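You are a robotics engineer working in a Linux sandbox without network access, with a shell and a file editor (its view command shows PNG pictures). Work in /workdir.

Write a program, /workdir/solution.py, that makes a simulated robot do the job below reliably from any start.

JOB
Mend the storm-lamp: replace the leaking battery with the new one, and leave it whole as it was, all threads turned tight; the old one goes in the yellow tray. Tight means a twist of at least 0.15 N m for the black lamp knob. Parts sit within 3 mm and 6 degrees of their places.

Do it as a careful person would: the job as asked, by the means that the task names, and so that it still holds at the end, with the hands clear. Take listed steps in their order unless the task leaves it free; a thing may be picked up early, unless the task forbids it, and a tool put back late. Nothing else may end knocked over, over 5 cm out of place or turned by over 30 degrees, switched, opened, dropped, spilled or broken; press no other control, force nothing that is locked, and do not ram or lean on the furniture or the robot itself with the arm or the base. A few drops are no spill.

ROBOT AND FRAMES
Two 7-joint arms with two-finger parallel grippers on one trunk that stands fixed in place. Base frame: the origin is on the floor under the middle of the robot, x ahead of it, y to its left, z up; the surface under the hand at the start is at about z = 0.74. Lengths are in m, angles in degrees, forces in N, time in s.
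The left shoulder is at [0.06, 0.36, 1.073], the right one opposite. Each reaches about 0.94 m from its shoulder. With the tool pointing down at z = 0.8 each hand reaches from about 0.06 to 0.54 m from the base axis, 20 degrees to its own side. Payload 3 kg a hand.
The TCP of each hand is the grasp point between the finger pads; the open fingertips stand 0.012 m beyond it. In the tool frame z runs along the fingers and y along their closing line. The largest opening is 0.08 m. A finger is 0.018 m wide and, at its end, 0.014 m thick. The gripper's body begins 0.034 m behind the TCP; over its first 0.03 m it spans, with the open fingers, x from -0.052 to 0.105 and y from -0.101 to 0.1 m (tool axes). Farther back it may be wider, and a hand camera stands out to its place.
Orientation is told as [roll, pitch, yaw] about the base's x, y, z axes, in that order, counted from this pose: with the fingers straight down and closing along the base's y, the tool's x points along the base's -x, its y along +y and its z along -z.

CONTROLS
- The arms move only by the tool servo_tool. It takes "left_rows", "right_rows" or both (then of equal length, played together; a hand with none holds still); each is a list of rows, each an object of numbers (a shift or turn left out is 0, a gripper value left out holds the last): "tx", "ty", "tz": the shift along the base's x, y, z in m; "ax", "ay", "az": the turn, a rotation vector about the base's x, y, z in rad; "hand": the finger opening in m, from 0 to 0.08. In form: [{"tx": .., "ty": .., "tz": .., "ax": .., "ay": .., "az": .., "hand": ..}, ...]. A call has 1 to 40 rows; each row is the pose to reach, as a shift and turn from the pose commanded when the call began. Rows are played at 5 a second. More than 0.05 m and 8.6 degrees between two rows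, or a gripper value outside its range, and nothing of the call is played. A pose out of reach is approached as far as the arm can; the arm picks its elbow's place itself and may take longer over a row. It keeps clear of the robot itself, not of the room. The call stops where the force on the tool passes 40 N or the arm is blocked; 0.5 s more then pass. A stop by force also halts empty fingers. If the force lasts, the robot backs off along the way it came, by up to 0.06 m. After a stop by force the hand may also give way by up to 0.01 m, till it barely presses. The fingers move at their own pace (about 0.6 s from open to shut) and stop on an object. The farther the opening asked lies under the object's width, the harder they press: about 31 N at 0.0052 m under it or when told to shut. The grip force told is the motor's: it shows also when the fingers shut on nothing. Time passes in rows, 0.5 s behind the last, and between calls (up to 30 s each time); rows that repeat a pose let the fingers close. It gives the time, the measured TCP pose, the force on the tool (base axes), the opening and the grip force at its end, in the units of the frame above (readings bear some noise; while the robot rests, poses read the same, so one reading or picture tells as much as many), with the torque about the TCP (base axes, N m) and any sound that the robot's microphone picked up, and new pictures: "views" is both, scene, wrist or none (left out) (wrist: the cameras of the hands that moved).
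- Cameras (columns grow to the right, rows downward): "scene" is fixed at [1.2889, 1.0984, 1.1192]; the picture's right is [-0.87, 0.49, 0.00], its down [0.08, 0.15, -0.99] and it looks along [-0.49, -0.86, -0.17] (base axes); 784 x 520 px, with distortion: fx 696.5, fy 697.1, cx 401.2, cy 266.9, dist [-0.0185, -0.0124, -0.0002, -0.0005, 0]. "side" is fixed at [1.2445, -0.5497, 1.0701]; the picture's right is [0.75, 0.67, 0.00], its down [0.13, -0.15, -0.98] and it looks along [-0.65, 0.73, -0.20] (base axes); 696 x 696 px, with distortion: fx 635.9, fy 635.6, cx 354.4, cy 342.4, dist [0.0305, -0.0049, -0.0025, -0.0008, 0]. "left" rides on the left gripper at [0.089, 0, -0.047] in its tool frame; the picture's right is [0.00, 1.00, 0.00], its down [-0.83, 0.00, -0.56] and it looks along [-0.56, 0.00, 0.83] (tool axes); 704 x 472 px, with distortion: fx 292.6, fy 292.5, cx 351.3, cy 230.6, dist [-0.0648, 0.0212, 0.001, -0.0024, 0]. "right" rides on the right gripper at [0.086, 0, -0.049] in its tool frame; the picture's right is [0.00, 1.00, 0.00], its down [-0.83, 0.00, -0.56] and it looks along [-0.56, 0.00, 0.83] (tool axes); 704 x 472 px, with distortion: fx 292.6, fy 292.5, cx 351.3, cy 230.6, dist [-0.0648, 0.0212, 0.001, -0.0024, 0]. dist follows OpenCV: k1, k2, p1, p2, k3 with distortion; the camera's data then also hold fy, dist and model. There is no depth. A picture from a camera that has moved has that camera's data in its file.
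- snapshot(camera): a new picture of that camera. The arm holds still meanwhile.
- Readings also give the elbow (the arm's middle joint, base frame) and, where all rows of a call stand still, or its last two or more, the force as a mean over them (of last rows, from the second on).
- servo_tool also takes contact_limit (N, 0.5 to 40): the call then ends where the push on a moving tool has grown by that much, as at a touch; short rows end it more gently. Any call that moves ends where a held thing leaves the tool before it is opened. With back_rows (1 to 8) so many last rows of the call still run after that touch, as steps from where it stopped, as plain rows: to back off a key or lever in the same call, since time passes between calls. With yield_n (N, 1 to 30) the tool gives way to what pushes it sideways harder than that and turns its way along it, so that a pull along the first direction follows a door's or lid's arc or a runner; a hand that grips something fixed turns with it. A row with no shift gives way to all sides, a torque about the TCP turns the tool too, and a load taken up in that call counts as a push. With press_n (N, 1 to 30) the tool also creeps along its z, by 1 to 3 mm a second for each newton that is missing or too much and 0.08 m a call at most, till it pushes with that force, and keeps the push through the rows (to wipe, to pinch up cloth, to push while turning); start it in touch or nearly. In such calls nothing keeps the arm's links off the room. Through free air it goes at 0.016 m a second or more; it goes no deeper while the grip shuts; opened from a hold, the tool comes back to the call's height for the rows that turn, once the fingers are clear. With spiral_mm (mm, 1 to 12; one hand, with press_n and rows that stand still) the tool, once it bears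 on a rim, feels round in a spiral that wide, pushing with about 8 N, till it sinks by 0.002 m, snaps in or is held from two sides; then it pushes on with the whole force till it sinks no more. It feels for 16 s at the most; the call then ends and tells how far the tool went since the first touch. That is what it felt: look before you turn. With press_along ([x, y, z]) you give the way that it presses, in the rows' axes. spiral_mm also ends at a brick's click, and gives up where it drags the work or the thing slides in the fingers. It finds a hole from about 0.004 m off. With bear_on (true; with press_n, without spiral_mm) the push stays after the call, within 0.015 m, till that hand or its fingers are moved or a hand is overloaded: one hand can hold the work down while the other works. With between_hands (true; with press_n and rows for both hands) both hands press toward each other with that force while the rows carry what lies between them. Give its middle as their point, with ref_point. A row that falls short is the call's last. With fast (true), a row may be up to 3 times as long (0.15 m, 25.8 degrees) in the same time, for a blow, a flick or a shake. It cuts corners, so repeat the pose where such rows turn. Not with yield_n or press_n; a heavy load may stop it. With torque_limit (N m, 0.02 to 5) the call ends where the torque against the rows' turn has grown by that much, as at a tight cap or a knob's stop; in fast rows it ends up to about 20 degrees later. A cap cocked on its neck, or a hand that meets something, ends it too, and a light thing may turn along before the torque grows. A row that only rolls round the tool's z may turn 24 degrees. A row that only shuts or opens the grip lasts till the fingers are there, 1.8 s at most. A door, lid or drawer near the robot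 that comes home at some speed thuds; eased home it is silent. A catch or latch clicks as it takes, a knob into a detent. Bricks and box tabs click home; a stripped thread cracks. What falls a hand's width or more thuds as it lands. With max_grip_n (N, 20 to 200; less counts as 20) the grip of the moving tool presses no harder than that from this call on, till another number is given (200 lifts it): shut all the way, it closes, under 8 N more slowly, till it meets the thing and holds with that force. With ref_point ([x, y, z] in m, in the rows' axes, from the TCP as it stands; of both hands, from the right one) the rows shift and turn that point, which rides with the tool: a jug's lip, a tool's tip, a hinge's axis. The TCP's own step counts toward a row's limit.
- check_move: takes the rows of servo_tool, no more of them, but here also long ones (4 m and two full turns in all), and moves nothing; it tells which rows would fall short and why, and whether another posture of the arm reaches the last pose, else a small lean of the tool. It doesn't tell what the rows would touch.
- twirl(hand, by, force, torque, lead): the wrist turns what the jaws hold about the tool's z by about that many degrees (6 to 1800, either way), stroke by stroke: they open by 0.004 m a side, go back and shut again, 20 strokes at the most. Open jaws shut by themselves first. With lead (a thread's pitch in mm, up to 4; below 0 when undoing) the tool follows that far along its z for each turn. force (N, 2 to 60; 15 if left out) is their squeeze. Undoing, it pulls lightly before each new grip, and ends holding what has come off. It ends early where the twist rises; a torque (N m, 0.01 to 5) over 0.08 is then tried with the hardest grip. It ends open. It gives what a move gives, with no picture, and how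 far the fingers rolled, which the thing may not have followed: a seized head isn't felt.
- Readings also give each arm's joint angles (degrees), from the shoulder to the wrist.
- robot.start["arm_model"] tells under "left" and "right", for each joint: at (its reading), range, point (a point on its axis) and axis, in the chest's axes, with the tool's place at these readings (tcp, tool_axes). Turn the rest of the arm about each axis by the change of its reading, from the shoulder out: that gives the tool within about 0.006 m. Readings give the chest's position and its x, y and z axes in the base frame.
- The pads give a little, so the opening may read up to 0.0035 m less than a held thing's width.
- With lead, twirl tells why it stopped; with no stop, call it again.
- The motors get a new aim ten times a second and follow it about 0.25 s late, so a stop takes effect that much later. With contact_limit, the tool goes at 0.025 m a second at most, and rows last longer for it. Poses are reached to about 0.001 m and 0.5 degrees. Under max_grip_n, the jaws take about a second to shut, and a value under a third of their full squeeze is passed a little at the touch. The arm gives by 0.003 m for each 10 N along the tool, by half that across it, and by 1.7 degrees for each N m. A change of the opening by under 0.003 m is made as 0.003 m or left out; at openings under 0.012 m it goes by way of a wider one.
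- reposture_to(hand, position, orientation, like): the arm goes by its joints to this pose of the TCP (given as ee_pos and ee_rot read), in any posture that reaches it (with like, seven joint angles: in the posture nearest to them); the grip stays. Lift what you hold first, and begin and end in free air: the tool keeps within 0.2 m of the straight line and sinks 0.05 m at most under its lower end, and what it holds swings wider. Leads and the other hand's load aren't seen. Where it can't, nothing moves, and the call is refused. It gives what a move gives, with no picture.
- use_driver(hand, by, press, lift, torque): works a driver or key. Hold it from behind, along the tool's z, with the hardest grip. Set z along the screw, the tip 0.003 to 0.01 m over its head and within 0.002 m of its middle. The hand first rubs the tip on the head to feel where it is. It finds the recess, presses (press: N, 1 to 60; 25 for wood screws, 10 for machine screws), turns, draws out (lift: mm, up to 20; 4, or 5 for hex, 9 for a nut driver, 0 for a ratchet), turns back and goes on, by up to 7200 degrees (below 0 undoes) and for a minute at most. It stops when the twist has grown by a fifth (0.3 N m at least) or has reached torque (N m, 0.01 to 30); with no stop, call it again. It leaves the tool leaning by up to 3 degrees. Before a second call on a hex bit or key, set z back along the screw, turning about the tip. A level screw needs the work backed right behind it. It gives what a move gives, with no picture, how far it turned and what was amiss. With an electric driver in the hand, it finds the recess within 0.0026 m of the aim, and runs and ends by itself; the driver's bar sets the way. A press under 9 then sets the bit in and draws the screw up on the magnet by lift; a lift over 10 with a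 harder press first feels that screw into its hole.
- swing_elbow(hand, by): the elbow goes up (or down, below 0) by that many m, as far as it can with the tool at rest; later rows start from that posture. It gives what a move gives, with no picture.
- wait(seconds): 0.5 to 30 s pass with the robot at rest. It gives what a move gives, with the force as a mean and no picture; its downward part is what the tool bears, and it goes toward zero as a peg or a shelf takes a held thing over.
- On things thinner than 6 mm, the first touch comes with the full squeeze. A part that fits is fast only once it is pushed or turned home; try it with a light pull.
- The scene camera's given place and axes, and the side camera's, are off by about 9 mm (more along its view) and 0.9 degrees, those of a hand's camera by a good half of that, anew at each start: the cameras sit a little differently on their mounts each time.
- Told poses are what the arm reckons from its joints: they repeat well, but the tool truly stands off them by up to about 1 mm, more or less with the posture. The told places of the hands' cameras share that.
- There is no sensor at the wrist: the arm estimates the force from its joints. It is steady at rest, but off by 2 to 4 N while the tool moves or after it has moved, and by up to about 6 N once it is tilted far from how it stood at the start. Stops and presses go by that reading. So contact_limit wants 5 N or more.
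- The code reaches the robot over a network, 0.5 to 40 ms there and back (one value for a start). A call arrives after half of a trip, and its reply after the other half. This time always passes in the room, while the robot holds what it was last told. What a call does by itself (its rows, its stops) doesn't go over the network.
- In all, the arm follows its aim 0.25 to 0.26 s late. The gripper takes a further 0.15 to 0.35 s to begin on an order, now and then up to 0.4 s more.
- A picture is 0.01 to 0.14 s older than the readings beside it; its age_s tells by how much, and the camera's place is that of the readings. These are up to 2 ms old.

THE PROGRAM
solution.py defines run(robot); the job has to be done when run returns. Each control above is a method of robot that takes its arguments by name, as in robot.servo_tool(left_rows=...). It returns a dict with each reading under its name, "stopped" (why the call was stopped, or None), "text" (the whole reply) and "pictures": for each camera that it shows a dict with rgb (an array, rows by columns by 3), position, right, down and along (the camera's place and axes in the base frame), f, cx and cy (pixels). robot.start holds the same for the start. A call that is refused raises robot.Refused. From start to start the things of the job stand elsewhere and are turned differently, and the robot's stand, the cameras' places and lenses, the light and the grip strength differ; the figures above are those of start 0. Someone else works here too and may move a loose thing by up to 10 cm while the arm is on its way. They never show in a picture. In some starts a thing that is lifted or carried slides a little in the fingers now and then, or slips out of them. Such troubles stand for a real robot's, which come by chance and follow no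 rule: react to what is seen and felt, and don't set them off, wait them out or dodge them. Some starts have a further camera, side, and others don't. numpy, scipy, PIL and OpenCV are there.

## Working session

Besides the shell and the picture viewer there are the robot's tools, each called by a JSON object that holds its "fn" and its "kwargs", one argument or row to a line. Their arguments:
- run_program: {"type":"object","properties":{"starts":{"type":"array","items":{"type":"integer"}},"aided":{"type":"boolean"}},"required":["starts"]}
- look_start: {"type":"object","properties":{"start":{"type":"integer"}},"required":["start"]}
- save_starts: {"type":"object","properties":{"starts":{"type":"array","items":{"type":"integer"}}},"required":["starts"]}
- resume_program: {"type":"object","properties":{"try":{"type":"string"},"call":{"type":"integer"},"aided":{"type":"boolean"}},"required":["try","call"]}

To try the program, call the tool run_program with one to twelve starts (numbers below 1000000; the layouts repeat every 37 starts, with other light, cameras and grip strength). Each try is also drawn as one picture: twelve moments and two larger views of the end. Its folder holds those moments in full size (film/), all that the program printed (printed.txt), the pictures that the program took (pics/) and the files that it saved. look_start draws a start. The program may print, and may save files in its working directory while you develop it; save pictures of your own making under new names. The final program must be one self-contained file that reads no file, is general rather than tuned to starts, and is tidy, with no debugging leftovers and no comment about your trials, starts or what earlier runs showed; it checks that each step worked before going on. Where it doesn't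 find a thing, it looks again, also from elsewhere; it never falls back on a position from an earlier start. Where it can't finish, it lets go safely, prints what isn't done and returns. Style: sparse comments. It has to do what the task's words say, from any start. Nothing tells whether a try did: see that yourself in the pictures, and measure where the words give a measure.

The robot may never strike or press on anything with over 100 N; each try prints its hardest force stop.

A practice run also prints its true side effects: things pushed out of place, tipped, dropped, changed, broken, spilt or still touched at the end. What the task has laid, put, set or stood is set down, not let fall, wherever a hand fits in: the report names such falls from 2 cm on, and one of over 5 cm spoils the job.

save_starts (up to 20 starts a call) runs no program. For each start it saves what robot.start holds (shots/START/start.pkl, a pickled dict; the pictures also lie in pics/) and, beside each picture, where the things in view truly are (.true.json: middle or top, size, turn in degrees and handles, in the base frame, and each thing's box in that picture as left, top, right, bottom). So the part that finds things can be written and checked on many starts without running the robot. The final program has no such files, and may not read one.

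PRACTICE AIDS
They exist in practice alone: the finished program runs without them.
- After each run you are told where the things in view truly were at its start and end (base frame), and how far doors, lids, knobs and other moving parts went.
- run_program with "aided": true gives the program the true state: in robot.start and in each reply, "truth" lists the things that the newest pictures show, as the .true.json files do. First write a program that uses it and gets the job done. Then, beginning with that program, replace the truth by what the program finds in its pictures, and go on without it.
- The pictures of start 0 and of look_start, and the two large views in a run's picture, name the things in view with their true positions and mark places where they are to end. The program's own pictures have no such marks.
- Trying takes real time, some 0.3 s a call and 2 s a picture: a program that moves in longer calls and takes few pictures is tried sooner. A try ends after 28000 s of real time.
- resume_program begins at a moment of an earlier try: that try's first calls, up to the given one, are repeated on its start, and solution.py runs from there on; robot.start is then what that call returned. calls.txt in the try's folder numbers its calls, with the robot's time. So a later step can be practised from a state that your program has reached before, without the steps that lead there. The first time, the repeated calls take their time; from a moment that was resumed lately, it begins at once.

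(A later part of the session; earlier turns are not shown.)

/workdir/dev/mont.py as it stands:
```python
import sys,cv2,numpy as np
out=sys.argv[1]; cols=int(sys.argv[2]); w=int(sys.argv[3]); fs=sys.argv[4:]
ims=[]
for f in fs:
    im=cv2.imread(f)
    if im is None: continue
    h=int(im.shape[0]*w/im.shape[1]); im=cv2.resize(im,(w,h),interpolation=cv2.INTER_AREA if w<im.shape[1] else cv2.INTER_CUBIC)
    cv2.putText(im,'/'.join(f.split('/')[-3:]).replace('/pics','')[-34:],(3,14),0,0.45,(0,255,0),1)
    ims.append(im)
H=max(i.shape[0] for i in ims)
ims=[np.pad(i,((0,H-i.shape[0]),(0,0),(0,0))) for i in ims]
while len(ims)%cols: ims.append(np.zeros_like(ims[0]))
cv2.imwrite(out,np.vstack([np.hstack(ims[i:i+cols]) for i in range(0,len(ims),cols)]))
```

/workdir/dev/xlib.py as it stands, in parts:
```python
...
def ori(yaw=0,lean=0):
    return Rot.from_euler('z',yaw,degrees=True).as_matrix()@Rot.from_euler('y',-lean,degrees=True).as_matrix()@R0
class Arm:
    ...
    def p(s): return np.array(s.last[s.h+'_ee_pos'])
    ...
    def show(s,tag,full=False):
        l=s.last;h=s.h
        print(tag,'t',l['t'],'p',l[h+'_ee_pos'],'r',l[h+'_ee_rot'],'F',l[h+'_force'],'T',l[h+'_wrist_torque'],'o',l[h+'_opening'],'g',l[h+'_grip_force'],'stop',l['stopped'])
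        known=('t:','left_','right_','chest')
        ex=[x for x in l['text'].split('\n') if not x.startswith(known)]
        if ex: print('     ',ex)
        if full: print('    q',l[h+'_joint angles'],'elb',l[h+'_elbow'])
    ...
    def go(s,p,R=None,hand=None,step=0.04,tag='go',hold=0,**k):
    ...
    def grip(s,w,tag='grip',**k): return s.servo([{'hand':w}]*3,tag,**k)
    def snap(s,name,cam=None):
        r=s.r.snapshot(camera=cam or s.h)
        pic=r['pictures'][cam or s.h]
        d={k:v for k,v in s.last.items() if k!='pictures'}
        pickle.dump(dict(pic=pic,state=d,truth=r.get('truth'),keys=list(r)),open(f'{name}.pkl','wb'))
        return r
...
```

{"fn": "run_program", "kwargs": {
  "starts": [7],
  "aided": true
}}

```text
start 7: the program ran to its end; ended at 73 s after 11 calls; force stops 0; side effects: none; picture: runs/003_start7/film.png
truly, at the start (base frame, m): storm lamp base middle [0.691, -0.134, 0.831], turned -57.0 degrees; new battery middle [0.818, -0.343, 0.757], turned 2.0 degrees; red lamp housing middle [0.691, -0.134, 0.816], turned -57.0 degrees; frosted lamp globe middle [0.691, -0.134, 0.845], turned -57.0 degrees; red lamp hood middle [0.691, -0.134, 0.893], turned -57.0 degrees; black lamp knob middle [0.691, -0.134, 0.923], turned -57.0 degrees; scrap top [0.759, 0.115, 0.744], turned -100.0 degrees; battery board middle [0.761, -0.499, 0.744], turned -51.0 degrees
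truly, at the end (base frame, m): storm lamp base middle [0.69, -0.134, 0.831], turned -55.0 degrees; new battery middle [0.818, -0.343, 0.757], turned 2.0 degrees; red lamp housing middle [0.69, -0.134, 0.816], turned -55.0 degrees; frosted lamp globe middle [0.69, -0.134, 0.845], turned -55.0 degrees; red lamp hood middle [0.69, -0.133, 0.893], turned -55.0 degrees; black lamp knob middle [0.69, -0.134, 0.926], turned 172.0 degrees; scrap top [0.759, 0.115, 0.744], turned -100.0 degrees; yellow tray middle [0.759, 0.115, 0.751], turned -100.0 degrees; storm lamp leaflet middle [0.99, -0.221, 0.873], turned -78.0 degrees; battery board middle [0.761, -0.499, 0.744], turned -51.0 degrees
/workdir/runs/003_start7 ['stopped', 'text', 't', 'left_ee_pos', 'left_ee_rot', 'left_force', 'left_wrist_torque', 'left_opening', 'left_grip_force', 'left_joint angles', 'left_elbow', 'right_ee_pos', 'right_ee_rot', 'right_force', 'right_wrist_torque', 'right_opening', 'right_grip_force', 'right_joint angles', 'right_elbow', 'chest position', 'chest axes', 'truth', 'pictures', 'arm_model']
['storm lamp base', 'new battery', 'red lamp housing', 'frosted lamp globe', 'red lamp hood', 'black lamp knob', 'scrap', 'battery board']
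go t 1.8 p [0.6913, -0.1341, 1.0508] r [-0.1, 0.1, 0.0] F [1.4, -0.3, 1.6] T [-0.01, -0.01, -0.09] o 0.08 g 0.1 stop None
      ["right joints allow a turn about the tool's z of: [100.0, -250.0]"]
 t 1.8 p [0.6913, -0.1341, 1.0508] r [-0.1, 0.1, 0.0] F [1.4, -0.3, 1.6] T [-0.01, -0.01, -0.09] o 0.08 g 0.1 stop None
      ["right joints allow a turn about the tool's z of: [100.0, -250.0]"]
    q [11.5, 22.9, 9.9, 90.5, -4.2, 67.1, 22.3] elb [0.2509, -0.307, 1.332]
taken ['stopped', 'text', 'taken', 'truth', 'pictures']
go t 3.0 p [0.6905, -0.1339, 0.969] r [0.0, 0.0, 0.0] F [1.9, 0.2, 3.3] T [-0.12, 0.0, 0.07] o 0.08 g 0.1 stop None
      ["right joints allow a turn about the tool's z of: [100.0, -250.0]"]
go t 4.5 p [0.691, -0.1342, 0.9283] r [0.0, 0.0, 0.0] F [0.3, 0.4, 2.0] T [-0.22, -0.07, 0.0] o 0.0499 g 0.1 stop None
      ["right joints allow a turn about the tool's z of: [120.0, -250.0]"]
grip t 6.1 p [0.691, -0.1346, 0.9283] r [0.0, 0.0, 0.0] F [-0.5, -1.4, 0.6] T [-0.15, -0.15, 0.02] o 0.0278 g 27.0 stop None
      ["right joints allow a turn about the tool's z of: [120.0, -250.0]"]
twirl t 72.5 p [0.6907, -0.1335, 0.9305] r [0.0, -0.8, -129.5] F [0.5, -1.7, 2.3] T [0.0, -0.15, -0.12] o 0.0438 g 0.0 stop None
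      ['fingers rolled: -950.0', 'strokes: 6']
    q [-16.2, 38.6, 43.4, 96.0, -30.7, 58.7, -192.8] elb [0.3099, -0.373, 1.283]
{'name': 'black lamp knob', 'centre': [0.69, -0.134, 0.926], 'size': [0.028, 0.028, 0.025], 'yaw': 172.0, 'tilt': 0, 'foot_top_z': [0.914, 0.939]} {'name': 'storm lamp base', 'centre': [0.69, -0.134, 0.831], 'size': [0.118, 0.118, 0.182], 'yaw': -55.0, 'tilt': 0, 'foot_top_z': [0.74, 0.922]}
```

```bash
cd /workdir; ls runs/003_start7 runs/003_start7/pics runs/003_start7/film; cat runs/003_start7/calls.txt; python3 dev/mont.py dev/m.png 3 660 runs/003_start7/pics/*[t].png runs/003_start7/pics/*side.png
```

```text
runs/003_start7:
a0.pkl
a1.pkl
a2.pkl
a3.pkl
a4.pkl
calls.txt
film
film.png
pics
printed.txt
s4.pkl
solution.py

runs/003_start7/film:
00_0s.png
01_0s.png
02_6s.png
03_6s.png
04_6s.png
05_6s.png
06_73s.png
07_73s.png
08_73s.png
09_73s.png
10_73s.png
11_73s.png

runs/003_start7/pics:
000_left.json
000_left.png
000_right.json
000_right.png
000_scene.json
000_scene.png
000_side.json
000_side.png
002_right.json
002_right.png
004_right.json
004_right.png
006_right.json
006_right.png
009_right.json
009_right.png
012_right.json
012_right.png
013_side.json
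013_side.png
1 1.8 s servo_tool
2 1.8 s snapshot
3 3.0 s servo_tool
4 3.0 s snapshot
5 4.5 s servo_tool
6 4.5 s snapshot
7 6.1 s servo_tool
8 6.1 s snapshot
9 72.5 s twirl
10 72.6 s snapshot
11 72.6 s snapshot
```

View /workdir/dev/m.png

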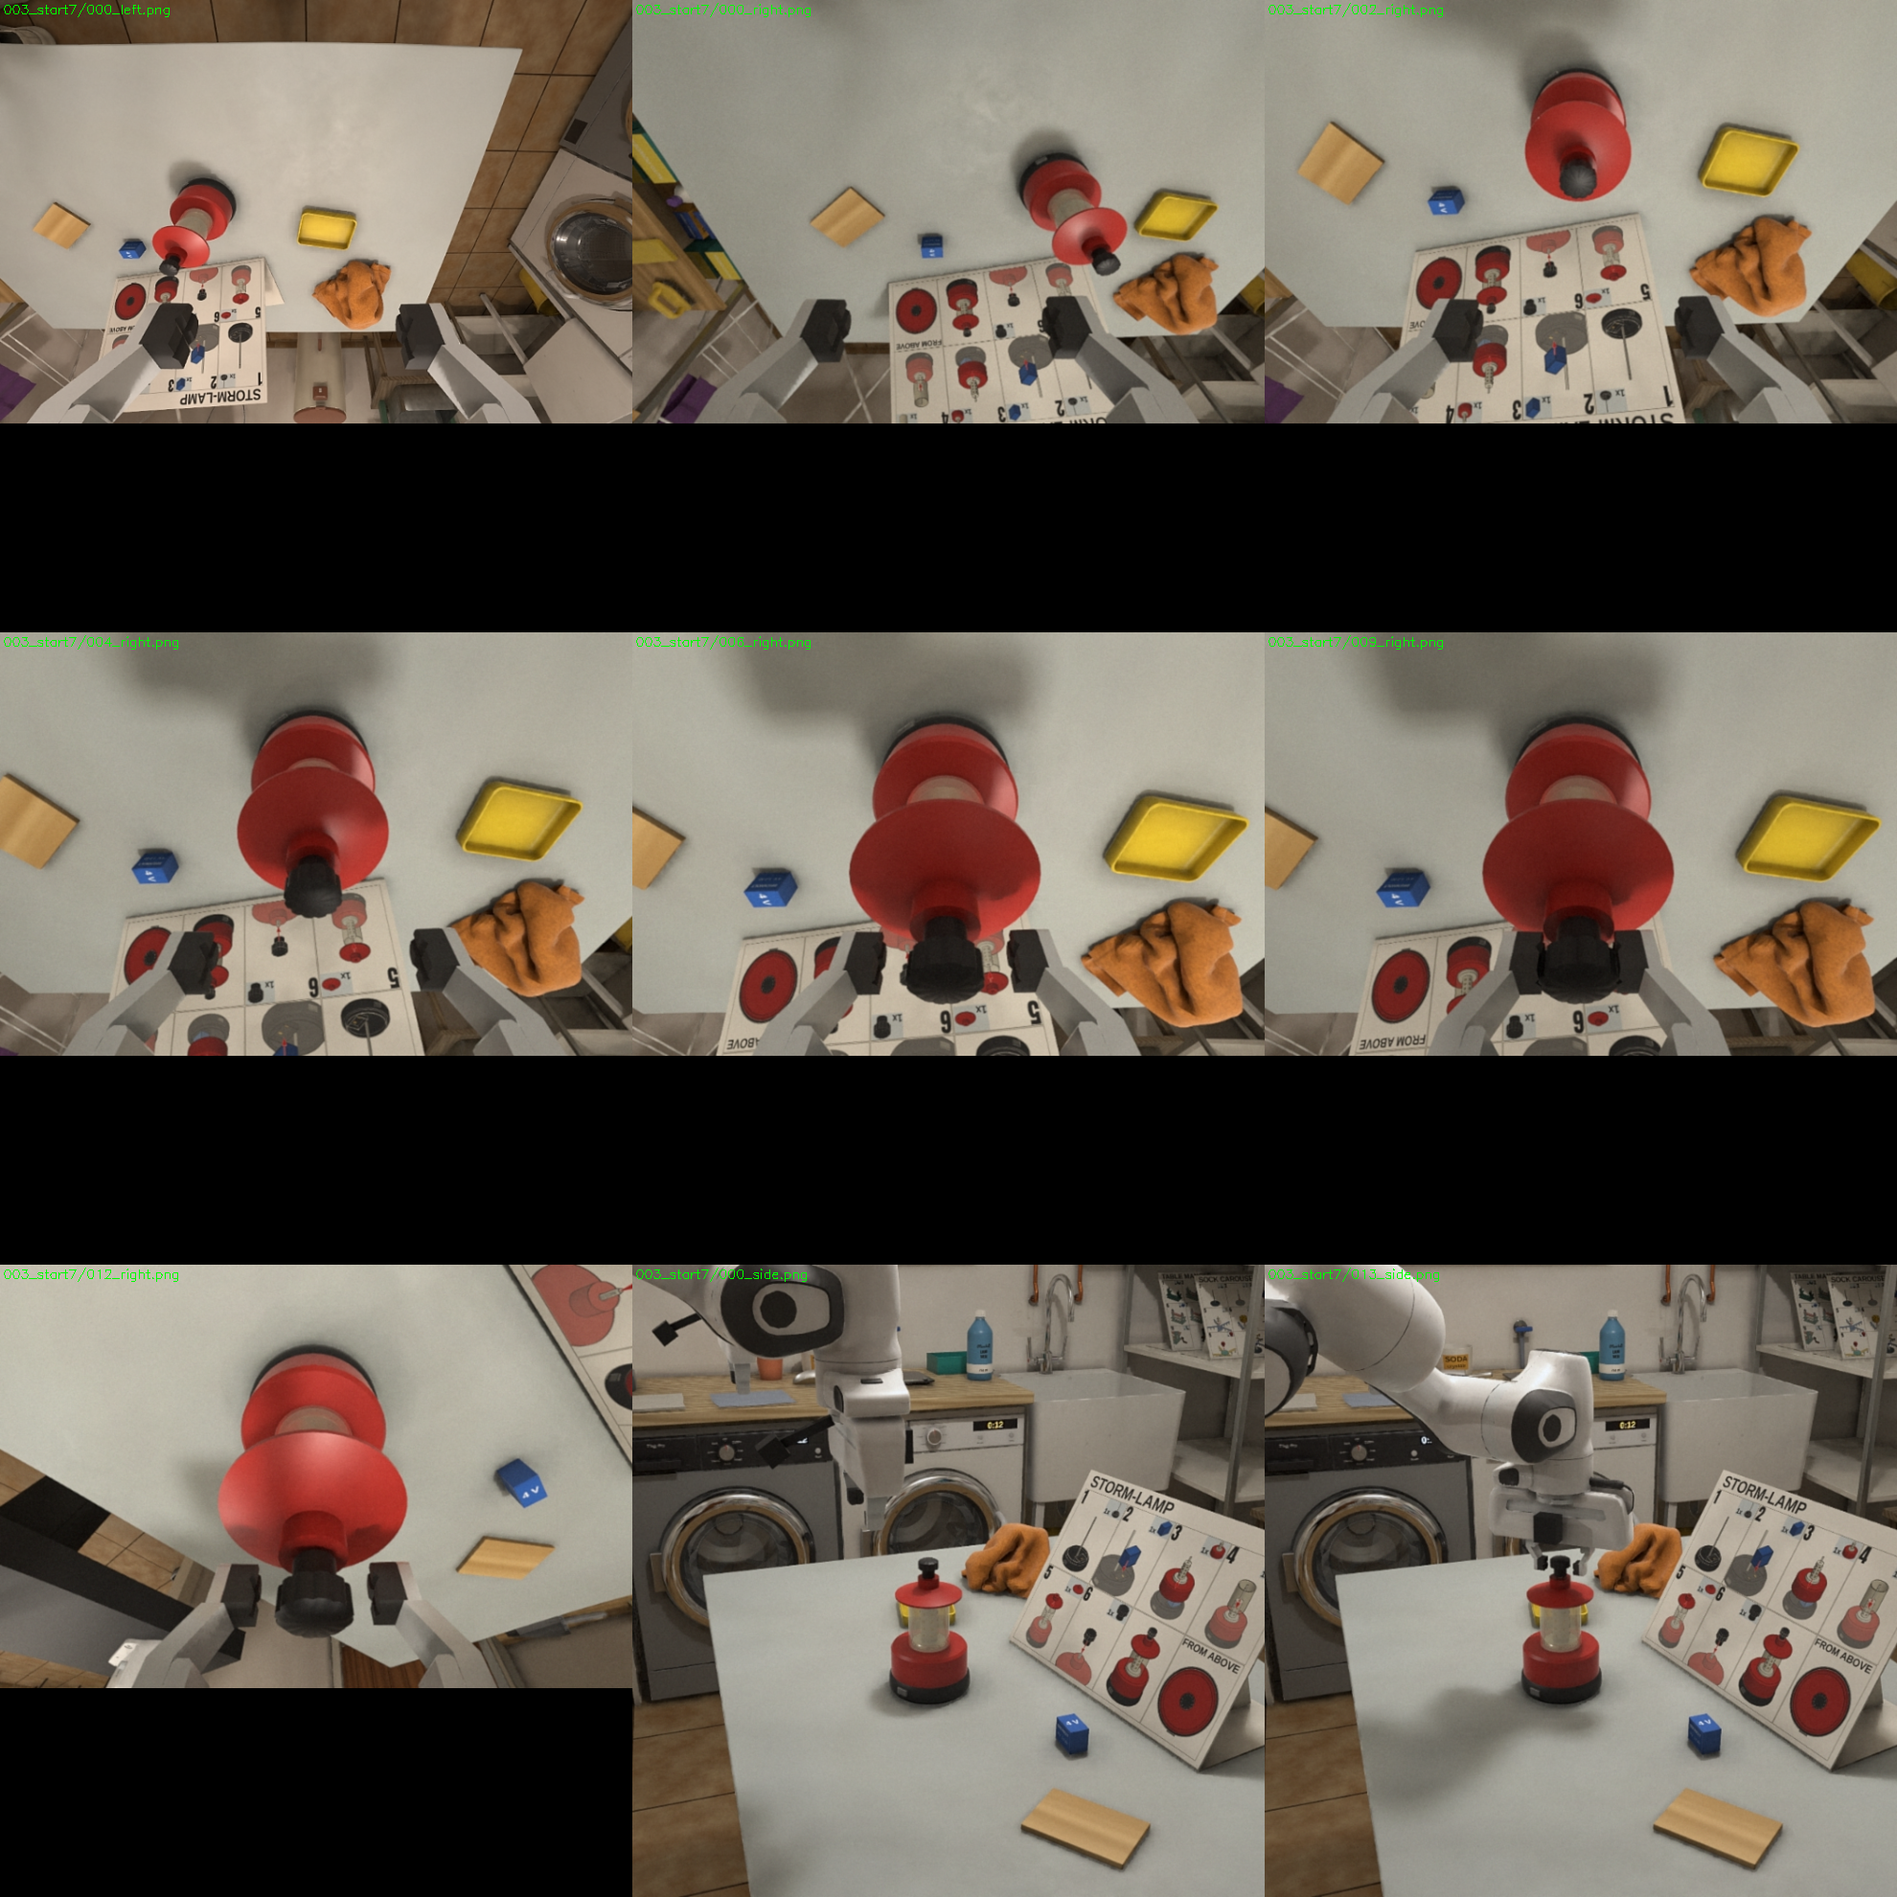

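```bash
cd /workdir; cat >> dev/xlib.py <<'E'
def tr(r,*names):
    for t in r['truth']:
        if not names or any(n in t['name'] for n in names): print('      T',t['name'],t.get('centre',t.get('top')),t.get('size'),'yaw',t.get('yaw'),'tilt',t.get('tilt'),t.get('foot_top_z'),{k:v for k,v in t.items() if k not in('name','centre','top','size','yaw','tilt','foot_top_z','box','corners','own_corners')})
E
cat > dev/e2.py <<'E'
def run(robot):
    a=Arm(robot,'right')
    a.last=robot.wait(seconds=0.5)
    L=np.array([0.6905,-0.134])
    a.last=robot.twirl(hand='right',by=-1800,force=20,torque=0.6,lead=-1.0); a.show('twirl',True)
    r=a.snap('a4'); tr(r,'knob','base')
    if a.last['right_opening']>0.033:
        a.last=robot.twirl(hand='right',by=-1800,force=20,torque=0.6,lead=-1.0); a.show('twirl',True)
        r=a.snap('a5'); tr(r,'knob','base')
    a.go(a.p+[0,0,0.03],contact_limit=6)
    r=a.snap('a6'); tr(r,'knob','base')
E
cat dev/xlib.py dev/e2.py > solution.py
```

```text
(no output)
```

{"fn": "resume_program", "kwargs": {
  "try": "003_start7",
  "call": 9,
  "aided": true
}}

```text
start 7: the program ran to its end; ended at 181 s after 7 calls; force stops 0; side effects: sl knob is still touched; picture: runs/004_start7/film.png
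truly, at the start (base frame, m): storm lamp base middle [0.691, -0.134, 0.831], turned -57.0 degrees; new battery middle [0.818, -0.343, 0.757], turned 2.0 degrees; red lamp housing middle [0.691, -0.134, 0.816], turned -57.0 degrees; frosted lamp globe middle [0.691, -0.134, 0.845], turned -57.0 degrees; red lamp hood middle [0.691, -0.134, 0.893], turned -57.0 degrees; black lamp knob middle [0.691, -0.134, 0.923], turned -57.0 degrees; scrap top [0.759, 0.115, 0.744], turned -100.0 degrees; battery board middle [0.761, -0.499, 0.744], turned -51.0 degrees
truly, at the end (base frame, m): storm lamp base middle [0.691, -0.138, 0.831], turned -49.0 degrees; new battery middle [0.818, -0.343, 0.757], turned 2.0 degrees; red lamp housing middle [0.691, -0.138, 0.816], turned -49.0 degrees; frosted lamp globe middle [0.691, -0.138, 0.845], turned -50.0 degrees; red lamp hood middle [0.691, -0.138, 0.893], turned -50.0 degrees; black lamp knob middle [0.691, -0.138, 0.965], turned -12.0 degrees; scrap top [0.759, 0.115, 0.744], turned -100.0 degrees; storm lamp leaflet middle [0.99, -0.221, 0.873], turned -78.0 degrees; yellow tray middle [0.759, 0.115, 0.751], turned -100.0 degrees; battery board middle [0.761, -0.499, 0.744], turned -51.0 degrees
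twirl t 147.5 p [0.691, -0.1375, 0.9336] r [0.6, -0.1, -129.3] F [1.6, -0.3, 1.8] T [0.11, 0.16, 0.02] o 0.0438 g 0.1 stop None
      ['fingers rolled: -900.0', 'strokes: 6']
    q [-15.7, 36.9, 41.8, 97.3, -29.2, 56.9, -193.9] elb [0.3049, -0.372, 1.289]
      T storm lamp base [0.69, -0.137, 0.831] [0.118, 0.118, 0.182] yaw -51.0 tilt 0 [0.74, 0.922] {}
      T black lamp knob [0.69, -0.137, 0.929] [0.028, 0.028, 0.025] yaw -11.0 tilt 0 [0.916, 0.941] {}
twirl t 178.8 p [0.6915, -0.138, 0.9394] r [0.3, 0.2, -128.8] F [2.5, 0.6, 1.4] T [-0.08, 0.1, -0.24] o 0.0275 g 15.8 stop it has come off its thread and is still held
      ['fingers rolled: -360.0', 'strokes: 3', 'stopped: it has come off its thread and is still held']
    q [-16.1, 36.4, 42.2, 97.1, -28.5, 57.3, -195.0] elb [0.3028, -0.3721, 1.291]
      T storm lamp base [0.691, -0.138, 0.831] [0.118, 0.118, 0.182] yaw -49.0 tilt 0 [0.74, 0.922] {}
      T black lamp knob [0.691, -0.138, 0.935] [0.028, 0.028, 0.025] yaw -12.0 tilt 1 [0.922, 0.948] {}
go t 180.6 p [0.6913, -0.1385, 0.9695] r [0.3, 0.2, -128.8] F [1.8, 1.2, 0.1] T [-0.18, 0.07, -0.2] o 0.0275 g 27.0 stop None
      ["right joints allow a turn about the tool's z of: [340.0, -20.0]"]
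      T storm lamp base [0.691, -0.138, 0.831] [0.118, 0.118, 0.182] yaw -49.0 tilt 0 [0.74, 0.922] {}
      T black lamp knob [0.691, -0.138, 0.965] [0.028, 0.028, 0.025] yaw -12.0 tilt 1 [0.953, 0.978] {}
```

```bash
cd /workdir; cat > dev/e3.py <<'E'
def run(robot):
    a=Arm(robot,'right')
    a.last=robot.wait(seconds=0.5)
    L=np.array([0.691,-0.138])
    a.go([L[0],L[1],1.0],ori(-129)); a.go([L[0],L[1],1.0],ori(0)); r=a.snap('b0'); tr(r,'knob')
    def put(xy,z,w,name):
        a.go([xy[0],xy[1],a.p[2]],ori(0)); a.go([xy[0],xy[1],z+0.01],ori(0)); r=a.snap(name+'_low'); 
        a.go([xy[0],xy[1],z-0.004],ori(0),contact_limit=6,step=0.002,tag='touch')
        a.grip(w); r=a.snap(name+'_put'); tr(r,name)
        a.go([xy[0],xy[1],z+0.06],ori(0)); r=a.snap(name+'_above'); tr(r,name)
        a.go([xy[0],xy[1],1.0],ori(0))
    put([0.56,-0.05],0.758,0.06,'knob')
    a.go([L[0],L[1],1.0],ori(0)); a.snap('b1')
    a.go([L[0],L[1],0.94],ori(0)); a.snap('b2')
    a.go([L[0]-0.06,L[1],0.90],ori(0,45),hand=0.08); a.snap('b3')
    a.go([L[0],L[1],0.96],ori(0),hand=0.06)
    a.go([L[0],L[1],0.907],ori(0)); a.snap('b4')
    a.grip(0.0,max_grip_n=30); r=a.snap('b5'); tr(r,'hood','base')
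    a.go([L[0],L[1],1.0],ori(0),step=0.01); r=a.snap('b6'); tr(r,'hood','base','globe')
    put([0.56,-0.17],0.771,0.06,'hood')
    a.go([L[0],L[1],1.0],ori(0)); a.snap('b7')
    a.go([L[0],L[1],0.94],ori(0),hand=0.08); a.snap('b8')
    a.go([L[0]-0.06,L[1],0.90],ori(0,45),hand=0.08); a.snap('b9'); a.snap('s9','side')
E
cat dev/xlib.py dev/e3.py > solution.py; cat runs/004_start7/calls.txt
```

```text
1 1.8 s servo_tool
2 1.8 s snapshot
3 3.0 s servo_tool
4 3.0 s snapshot
5 4.5 s servo_tool
6 4.5 s snapshot
7 6.1 s servo_tool
8 6.1 s snapshot
9 72.5 s twirl
10 73.6 s wait
11 147.5 s twirl
12 147.6 s snapshot
13 178.8 s twirl
14 178.8 s snapshot
15 180.6 s servo_tool
16 180.6 s snapshot
```

{"fn": "resume_program", "kwargs": {
  "try": "004_start7",
  "call": 15,
  "aided": true
}}

```text
start 7: the program crashed; ended at 186 s after 8 calls; force stops 0; side effects: sl knob is still touched; picture: runs/005_start7/film.png
truly, at the start (base frame, m): storm lamp base middle [0.691, -0.134, 0.831], turned -57.0 degrees; new battery middle [0.818, -0.343, 0.757], turned 2.0 degrees; red lamp housing middle [0.691, -0.134, 0.816], turned -57.0 degrees; frosted lamp globe middle [0.691, -0.134, 0.845], turned -57.0 degrees; red lamp hood middle [0.691, -0.134, 0.893], turned -57.0 degrees; black lamp knob middle [0.691, -0.134, 0.923], turned -57.0 degrees; scrap top [0.759, 0.115, 0.744], turned -100.0 degrees; battery board middle [0.761, -0.499, 0.744], turned -51.0 degrees
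truly, at the end (base frame, m): storm lamp base middle [0.691, -0.138, 0.831], turned -49.0 degrees; new battery middle [0.818, -0.343, 0.757], turned 2.0 degrees; red lamp housing middle [0.691, -0.138, 0.816], turned -49.0 degrees; frosted lamp globe middle [0.691, -0.138, 0.845], turned -50.0 degrees; red lamp hood middle [0.691, -0.138, 0.893], turned -50.0 degrees; black lamp knob middle [0.691, -0.137, 0.996], turned 21.0 degrees; scrap top [0.759, 0.115, 0.744], turned -100.0 degrees; storm lamp leaflet middle [0.99, -0.221, 0.873], turned -78.0 degrees; yellow tray middle [0.759, 0.115, 0.751], turned -100.0 degrees; battery board middle [0.761, -0.499, 0.744], turned -51.0 degrees
go t 182.4 p [0.6912, -0.1381, 1.0001] r [0.2, 0.2, -128.8] F [1.1, -0.6, 2.3] T [-0.01, 0.17, 0.0] o 0.0275 g 27.2 stop None
      ["right joints allow a turn about the tool's z of: [330.0, -20.0]"]
go t 184.1 p [0.6916, -0.1388, 1.0007] r [0.0, -0.1, -96.1] F [0.0, -1.2, -1.1] T [0.03, -0.19, -0.08] o 0.0275 g 27.0 stop None
      ['right hand out of reach, approached as far as the arm can: row 5 (row 5: joint 7 at its end (1 is at the shoulder); short by 0.0 m and 5.0 degrees)', "right joints allow a turn about the tool's z of: [330.0, 0.0]"]
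      T black lamp knob [0.692, -0.139, 0.996] [0.028, 0.028, 0.025] yaw 21.0 tilt 1 [0.984, 1.009] {}
go t 184.9 p [0.6906, -0.1376, 1.0] r [0.0, -0.1, -95.5] F [0.9, -0.3, -0.2] T [0.01, 0.05, 0.01] o 0.0275 g 26.9 stop None
      ['right hand out of reach, approached as far as the arm can: row 1 (row 1: joint 7 at its end (1 is at the shoulder); short by 0.012 m and 7.0 degrees)', "right joints allow a turn about the tool's z of: [330.0, 0.0]"]
go t 185.6 p [0.6906, -0.1378, 1.0001] r [0.0, -0.1, -95.6] F [1.0, -0.3, 0.3] T [-0.02, 0.07, -0.01] o 0.0275 g 27.0 stop None
      ['right hand out of reach, approached as far as the arm can: row 1 (row 1: joint 7 at its end (1 is at the shoulder); short by 0.023 m and 8.0 degrees)', "right joints allow a turn about the tool's z of: [330.0, 0.0]"]
Traceback (most recent call last):
  File "solution.py", line 58, in run
    put([0.56,-0.05],0.758,0.06,'knob')
    ~~~^^^^^^^^^^^^^^^^^^^^^^^^^^^^^^^^
  File "solution.py", line 54, in put
    a.go([xy[0],xy[1],z-0.004],ori(0),contact_limit=6,step=0.002,tag='touch')
    ~~~~^^^^^^^^^^^^^^^^^^^^^^^^^^^^^^^^^^^^^^^^^^^^^^^^^^^^^^^^^^^^^^^^^^^^^
  File "solution.py", line 33, in go
    return s.servo(rows,tag,**k)
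           ~~~~~~~^^^^^^^^^^^^^^
  File "solution.py", line 23, in servo
    s.last=s.r.servo_tool(**{s.h+'_rows':rows},**k); s.show(tag); return s.last
           ~~~~~~~~~~~~~~^^^^^^^^^^^^^^^^^^^^^^^^^^
Refused: the rows must be a list of 1 to 40 entries
```

```bash
cd /workdir; sed -i 's/a.go(\[L\[0\],L\[1\],1.0\],ori(-129)); a.go/a.go([L[0],L[1],1.0],ori(-129)); a.go([L[0],L[1],1.0],ori(115)); a.go/' dev/e3.py; sed -i "s/if not x.startswith(known)\]/if not x.startswith(known) and 'joints allow' not in x]/" dev/xlib.py; cat dev/xlib.py dev/e3.py > solution.py
```

```text
(no output)
```

{"fn": "resume_program", "kwargs": {
  "try": "004_start7",
  "call": 15,
  "aided": true
}}

```text
start 7: the program ran to its end; ended at 227 s after 43 calls; force stops 0; side effects: none; picture: runs/006_start7/film.png
truly, at the start (base frame, m): storm lamp base middle [0.691, -0.134, 0.831], turned -57.0 degrees; new battery middle [0.818, -0.343, 0.757], turned 2.0 degrees; red lamp housing middle [0.691, -0.134, 0.816], turned -57.0 degrees; frosted lamp globe middle [0.691, -0.134, 0.845], turned -57.0 degrees; red lamp hood middle [0.691, -0.134, 0.893], turned -57.0 degrees; black lamp knob middle [0.691, -0.134, 0.923], turned -57.0 degrees; scrap top [0.759, 0.115, 0.744], turned -100.0 degrees; battery board middle [0.761, -0.499, 0.744], turned -51.0 degrees
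truly, at the end (base frame, m): storm lamp base middle [0.691, -0.138, 0.831], turned -49.0 degrees; new battery middle [0.818, -0.343, 0.757], turned 2.0 degrees; red lamp housing middle [0.691, -0.138, 0.816], turned -49.0 degrees; frosted lamp globe middle [0.691, -0.138, 0.845], turned -49.0 degrees; red lamp hood middle [0.559, -0.17, 0.757], turned -49.0 degrees; black lamp knob middle [0.56, -0.05, 0.752], turned 117.0 degrees; scrap top [0.759, 0.115, 0.744], turned -100.0 degrees; yellow tray middle [0.759, 0.115, 0.751], turned -100.0 degrees; storm lamp leaflet middle [0.99, -0.221, 0.873], turned -78.0 degrees; battery board middle [0.761, -0.499, 0.744], turned -51.0 degrees
67] r [0.0, 0.2, 0.1] F [2.2, 0.4, 2.8] T [-0.04, 0.19, 0.07] o 0.0595 g 0.1 stop None
grip t 209.2 p [0.6922, -0.1382, 0.9093] r [0.0, -0.1, 0.1] F [-1.0, -0.8, 8.4] T [-0.07, 0.0, -0.09] o 0.0294 g 27.2 stop None
      T storm lamp base [0.691, -0.138, 0.831] [0.118, 0.118, 0.182] yaw -49.0 tilt 0 [0.74, 0.922] {}
      T red lamp hood [0.691, -0.138, 0.893] [0.094, 0.094, 0.035] yaw -49.0 tilt 0 [0.876, 0.911] {}
go t 211.8 p [0.6906, -0.1379, 0.9977] r [0.0, 0.0, 0.1] F [1.2, -0.9, 1.4] T [0.02, -0.04, -0.18] o 0.0294 g 27.3 stop None
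      T storm lamp base [0.691, -0.138, 0.831] [0.118, 0.118, 0.182] yaw -49.0 tilt 0 [0.74, 0.922] {}
      T frosted lamp globe [0.691, -0.138, 0.845] [0.058, 0.058, 0.075] yaw -49.0 tilt 0 [0.808, 0.883] {}
      T red lamp hood [0.689, -0.138, 0.982] [0.094, 0.094, 0.035] yaw -49.0 tilt 0 [0.964, 0.999] {}
go t 213.2 p [0.5603, -0.1715, 0.9969] r [0.1, 0.0, -0.5] F [1.5, 0.0, 1.5] T [0.01, 0.16, -0.04] o 0.0294 g 27.0 stop None
go t 215.0 p [0.5596, -0.1687, 0.7819] r [0.0, 0.3, 0.1] F [-0.9, 2.3, 0.2] T [-0.2, -0.09, 0.08] o 0.0294 g 27.6 stop None
touch t 216.9 p [0.5601, -0.169, 0.7736] r [-0.2, -0.1, 0.0] F [2.1, -0.8, 0.8] T [0.09, 0.16, 0.03] o 0.0294 g 26.3 stop stopped in row 7 (right hand): the force on the tool changed by as much as was asked; the commanded pose now lies on the row's line, as far along as the tool got
      ["stopped in row 7 (right hand): the force on the tool changed by as much as was asked; the commanded pose now lies on the row's line, as far along as the tool got"]
grip t 218.5 p [0.5597, -0.1699, 0.7735] r [-0.2, -0.1, 0.0] F [2.6, -0.7, 0.2] T [0.14, 0.23, 0.01] o 0.0605 g 0.0 stop None
      T red lamp hood [0.559, -0.17, 0.757] [0.094, 0.094, 0.035] yaw -49.0 tilt 0 [0.74, 0.775] {}
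go t 219.5 p [0.5599, -0.1695, 0.8306] r [0.1, 0.1, 0.1] F [1.3, -1.1, 1.7] T [0.13, 0.01, -0.06] o 0.0605 g 0.1 stop None
      T red lamp hood [0.559, -0.17, 0.757] [0.094, 0.094, 0.035] yaw -49.0 tilt 0 [0.74, 0.775] {}
go t 221.2 p [0.5607, -0.1706, 1.0004] r [0.1, 0.0, 0.1] F [1.5, 0.0, 1.7] T [-0.02, 0.09, -0.12] o 0.0605 g 0.0 stop None
go t 223.3 p [0.69, -0.139, 1.0008] r [0.1, -0.1, 0.1] F [0.6, 1.5, 0.5] T [-0.28, 0.07, -0.1] o 0.0605 g 0.0 stop None
go t 224.4 p [0.6912, -0.1371, 0.9396] r [0.1, -0.1, 0.2] F [1.4, -0.2, 1.1] T [-0.06, 0.07, 0.0] o 0.08 g 0.0 stop None
go t 227.0 p [0.6312, -0.1369, 0.8994] r [0.0, -44.8, -0.6] F [2.3, -1.0, -0.6] T [0.03, -0.13, -0.15] o 0.08 g 0.1 stop None
```

```bash
cd /workdir; head -32 runs/006_start7/printed.txt | cut -c1-170; cat > dev/pm.py <<'E'
import sys,cv2,numpy as np,pickle
out=sys.argv[1]; cols=int(sys.argv[2]); crop=sys.argv[3]; scale=float(sys.argv[4]); d=sys.argv[5]; fs=sys.argv[6:]
ims=[]
for f in fs:
    im=pickle.load(open(f'{d}/{f}.pkl','rb'))['pic']['rgb'][...,::-1]
    if crop!='-':
        x0,y0,x1,y1=map(int,crop.split(',')); im=im[y0:y1,x0:x1]
    im=cv2.resize(np.ascontiguousarray(im),None,fx=scale,fy=scale,interpolation=cv2.INTER_AREA if scale<1 else cv2.INTER_CUBIC)
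    cv2.putText(im,f,(3,14),0,0.5,(0,255,0),1); ims.append(im)
while len(ims)%cols: ims.append(np.zeros_like(ims[0]))
cv2.imwrite(out,np.vstack([np.hstack(ims[i:i+cols]) for i in range(0,len(ims),cols)]))
E
python3 dev/pm.py dev/m.png 4 150,0,550,472 1 runs/006_start7 b0 knob_low knob_above b2 b3 b4 b6 hood_low hood_above b7 b8 b9
```

```text
go t 182.4 p [0.6912, -0.1381, 1.0001] r [0.2, 0.2, -128.8] F [1.1, -0.6, 2.3] T [-0.01, 0.17, 0.0] o 0.0275 g 27.2 stop None
go t 185.9 p [0.6908, -0.1381, 1.0002] r [-0.2, -0.3, 115.0] F [0.2, -0.3, 1.7] T [-0.02, -0.07, -0.02] o 0.0275 g 26.8 stop None
go t 189.5 p [0.6911, -0.1375, 1.0001] r [-0.1, 0.0, 0.0] F [-0.5, 0.3, 2.1] T [-0.14, -0.12, 0.01] o 0.0275 g 26.9 stop None
      T black lamp knob [0.691, -0.137, 0.996] [0.028, 0.028, 0.025] yaw 117.0 tilt 1 [0.983, 1.008] {}
go t 192.2 p [0.5599, -0.0504, 0.9996] r [-0.1, 0.1, 0.0] F [0.4, -0.1, 1.4] T [-0.1, 0.02, -0.1] o 0.0275 g 27.0 stop None
go t 194.0 p [0.5597, -0.0498, 0.7679] r [0.0, 0.1, 0.0] F [-0.2, -1.5, 1.2] T [0.17, -0.06, 0.04] o 0.0275 g 27.1 stop None
touch t 196.2 p [0.561, -0.0501, 0.7568] r [0.0, 0.1, 0.0] F [-0.4, 0.6, 2.6] T [-0.09, -0.12, 0.1] o 0.0275 g 26.9 stop stopped in row 7 (right hand): the force on the t
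      ["stopped in row 7 (right hand): the force on the tool changed by as much as was asked; the commanded pose now lies on the row's line, as far along as the tool got"
grip t 197.8 p [0.5609, -0.0502, 0.7569] r [0.4, -0.1, 0.0] F [0.8, -0.3, 0.6] T [-0.03, 0.05, 0.02] o 0.0595 g 0.0 stop None
      T black lamp knob [0.56, -0.05, 0.752] [0.028, 0.028, 0.025] yaw 117.0 tilt 0 [0.74, 0.765] {}
go t 198.8 p [0.5595, -0.0496, 0.8179] r [-0.2, 0.1, 0.0] F [0.0, 1.9, 1.8] T [-0.21, -0.03, -0.17] o 0.0595 g 0.1 stop None
      T black lamp knob [0.56, -0.05, 0.752] [0.028, 0.028, 0.025] yaw 117.0 tilt 0 [0.74, 0.765] {}
go t 200.4 p [0.5596, -0.0504, 0.9994] r [-0.2, 0.0, 0.0] F [1.4, -0.3, 0.8] T [-0.05, 0.08, -0.03] o 0.0595 g 0.1 stop None
go t 201.7 p [0.6913, -0.1375, 1.0] r [0.3, 0.1, 0.1] F [0.5, 0.7, 0.6] T [-0.05, -0.07, -0.09] o 0.0595 g 0.0 stop None
go t 202.7 p [0.6909, -0.1384, 0.9407] r [0.2, -0.2, 0.0] F [-0.5, 1.1, 2.8] T [-0.13, -0.11, -0.02] o 0.0595 g 0.1 stop None
go t 204.5 p [0.6311, -0.1387, 0.9006] r [-0.1, -45.3, -0.5] F [3.0, 1.0, 1.8] T [-0.12, 0.08, -0.34] o 0.0795 g 0.0 stop None
go t 206.3 p [0.6904, -0.1368, 0.9594] r [0.1, 0.3, 0.2] F [2.0, 0.1, 1.3] T [-0.04, 0.15, -0.06] o 0.0595 g 0.0 stop None
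go t 207.4 p [0.6919, -0.1387, 0.9067] r [0.0, 0.2, 0.1] F [2.2, 0.4, 2.8] T [-0.04, 0.19, 0.07] o 0.0595 g 0.1 stop None
grip t 209.2 p [0.6922, -0.1382, 0.9093] r [0.0, -0.1, 0.1] F [-1.0, -0.8, 8.4] T [-0.07, 0.0, -0.09] o 0.0294 g 27.2 stop None
      T storm lamp base [0.691, -0.138, 0.831] [0.118, 0.118, 0.182] yaw -49.0 tilt 0 [0.74, 0.922] {}
      T red lamp hood [0.691, -0.138, 0.893] [0.094, 0.094, 0.035] yaw -49.0 tilt 0 [0.876, 0.911] {}
go t 211.8 p [0.6906, -0.1379, 0.9977] r [0.0, 0.0, 0.1] F [1.2, -0.9, 1.4] T [0.02, -0.04, -0.18] o 0.0294 g 27.3 stop None
      T storm lamp base [0.691, -0.138, 0.831] [0.118, 0.118, 0.182] yaw -49.0 tilt 0 [0.74, 0.922] {}
      T frosted lamp globe [0.691, -0.138, 0.845] [0.058, 0.058, 0.075] yaw -49.0 tilt 0 [0.808, 0.883] {}
      T red lamp hood [0.689, -0.138, 0.982] [0.094, 0.094, 0.035] yaw -49.0 tilt 0 [0.964, 0.999] {}
go t 213.2 p [0.5603, -0.1715, 0.9969] r [0.1, 0.0, -0.5] F [1.5, 0.0, 1.5] T [0.01, 0.16, -0.04] o 0.0294 g 27.0 stop None
go t 215.0 p [0.5596, -0.1687, 0.7819] r [0.0, 0.3, 0.1] F [-0.9, 2.3, 0.2] T [-0.2, -0.09, 0.08] o 0.0294 g 27.6 stop None
touch t 216.9 p [0.5601, -0.169, 0.7736] r [-0.2, -0.1, 0.0] F [2.1, -0.8, 0.8] T [0.09, 0.16, 0.03] o 0.0294 g 26.3 stop stopped in row 7 (right hand): the force on the 
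      ["stopped in row 7 (right hand): the force on the tool changed by as much as was asked; the commanded pose now lies on the row's line, as far along as the tool got"
grip t 218.5 p [0.5597, -0.1699, 0.7735] r [-0.2, -0.1, 0.0] F [2.6, -0.7, 0.2] T [0.14, 0.23, 0.01] o 0.0605 g 0.0 stop None
      T red lamp hood [0.559, -0.17, 0.757] [0.094, 0.094, 0.035] yaw -49.0 tilt 0 [0.74, 0.775] {}
go t 219.5 p [0.5599, -0.1695, 0.8306] r [0.1, 0.1, 0.1] F [1.3, -1.1, 1.7] T [0.13, 0.01, -0.06] o 0.0605 g 0.1 stop None
```

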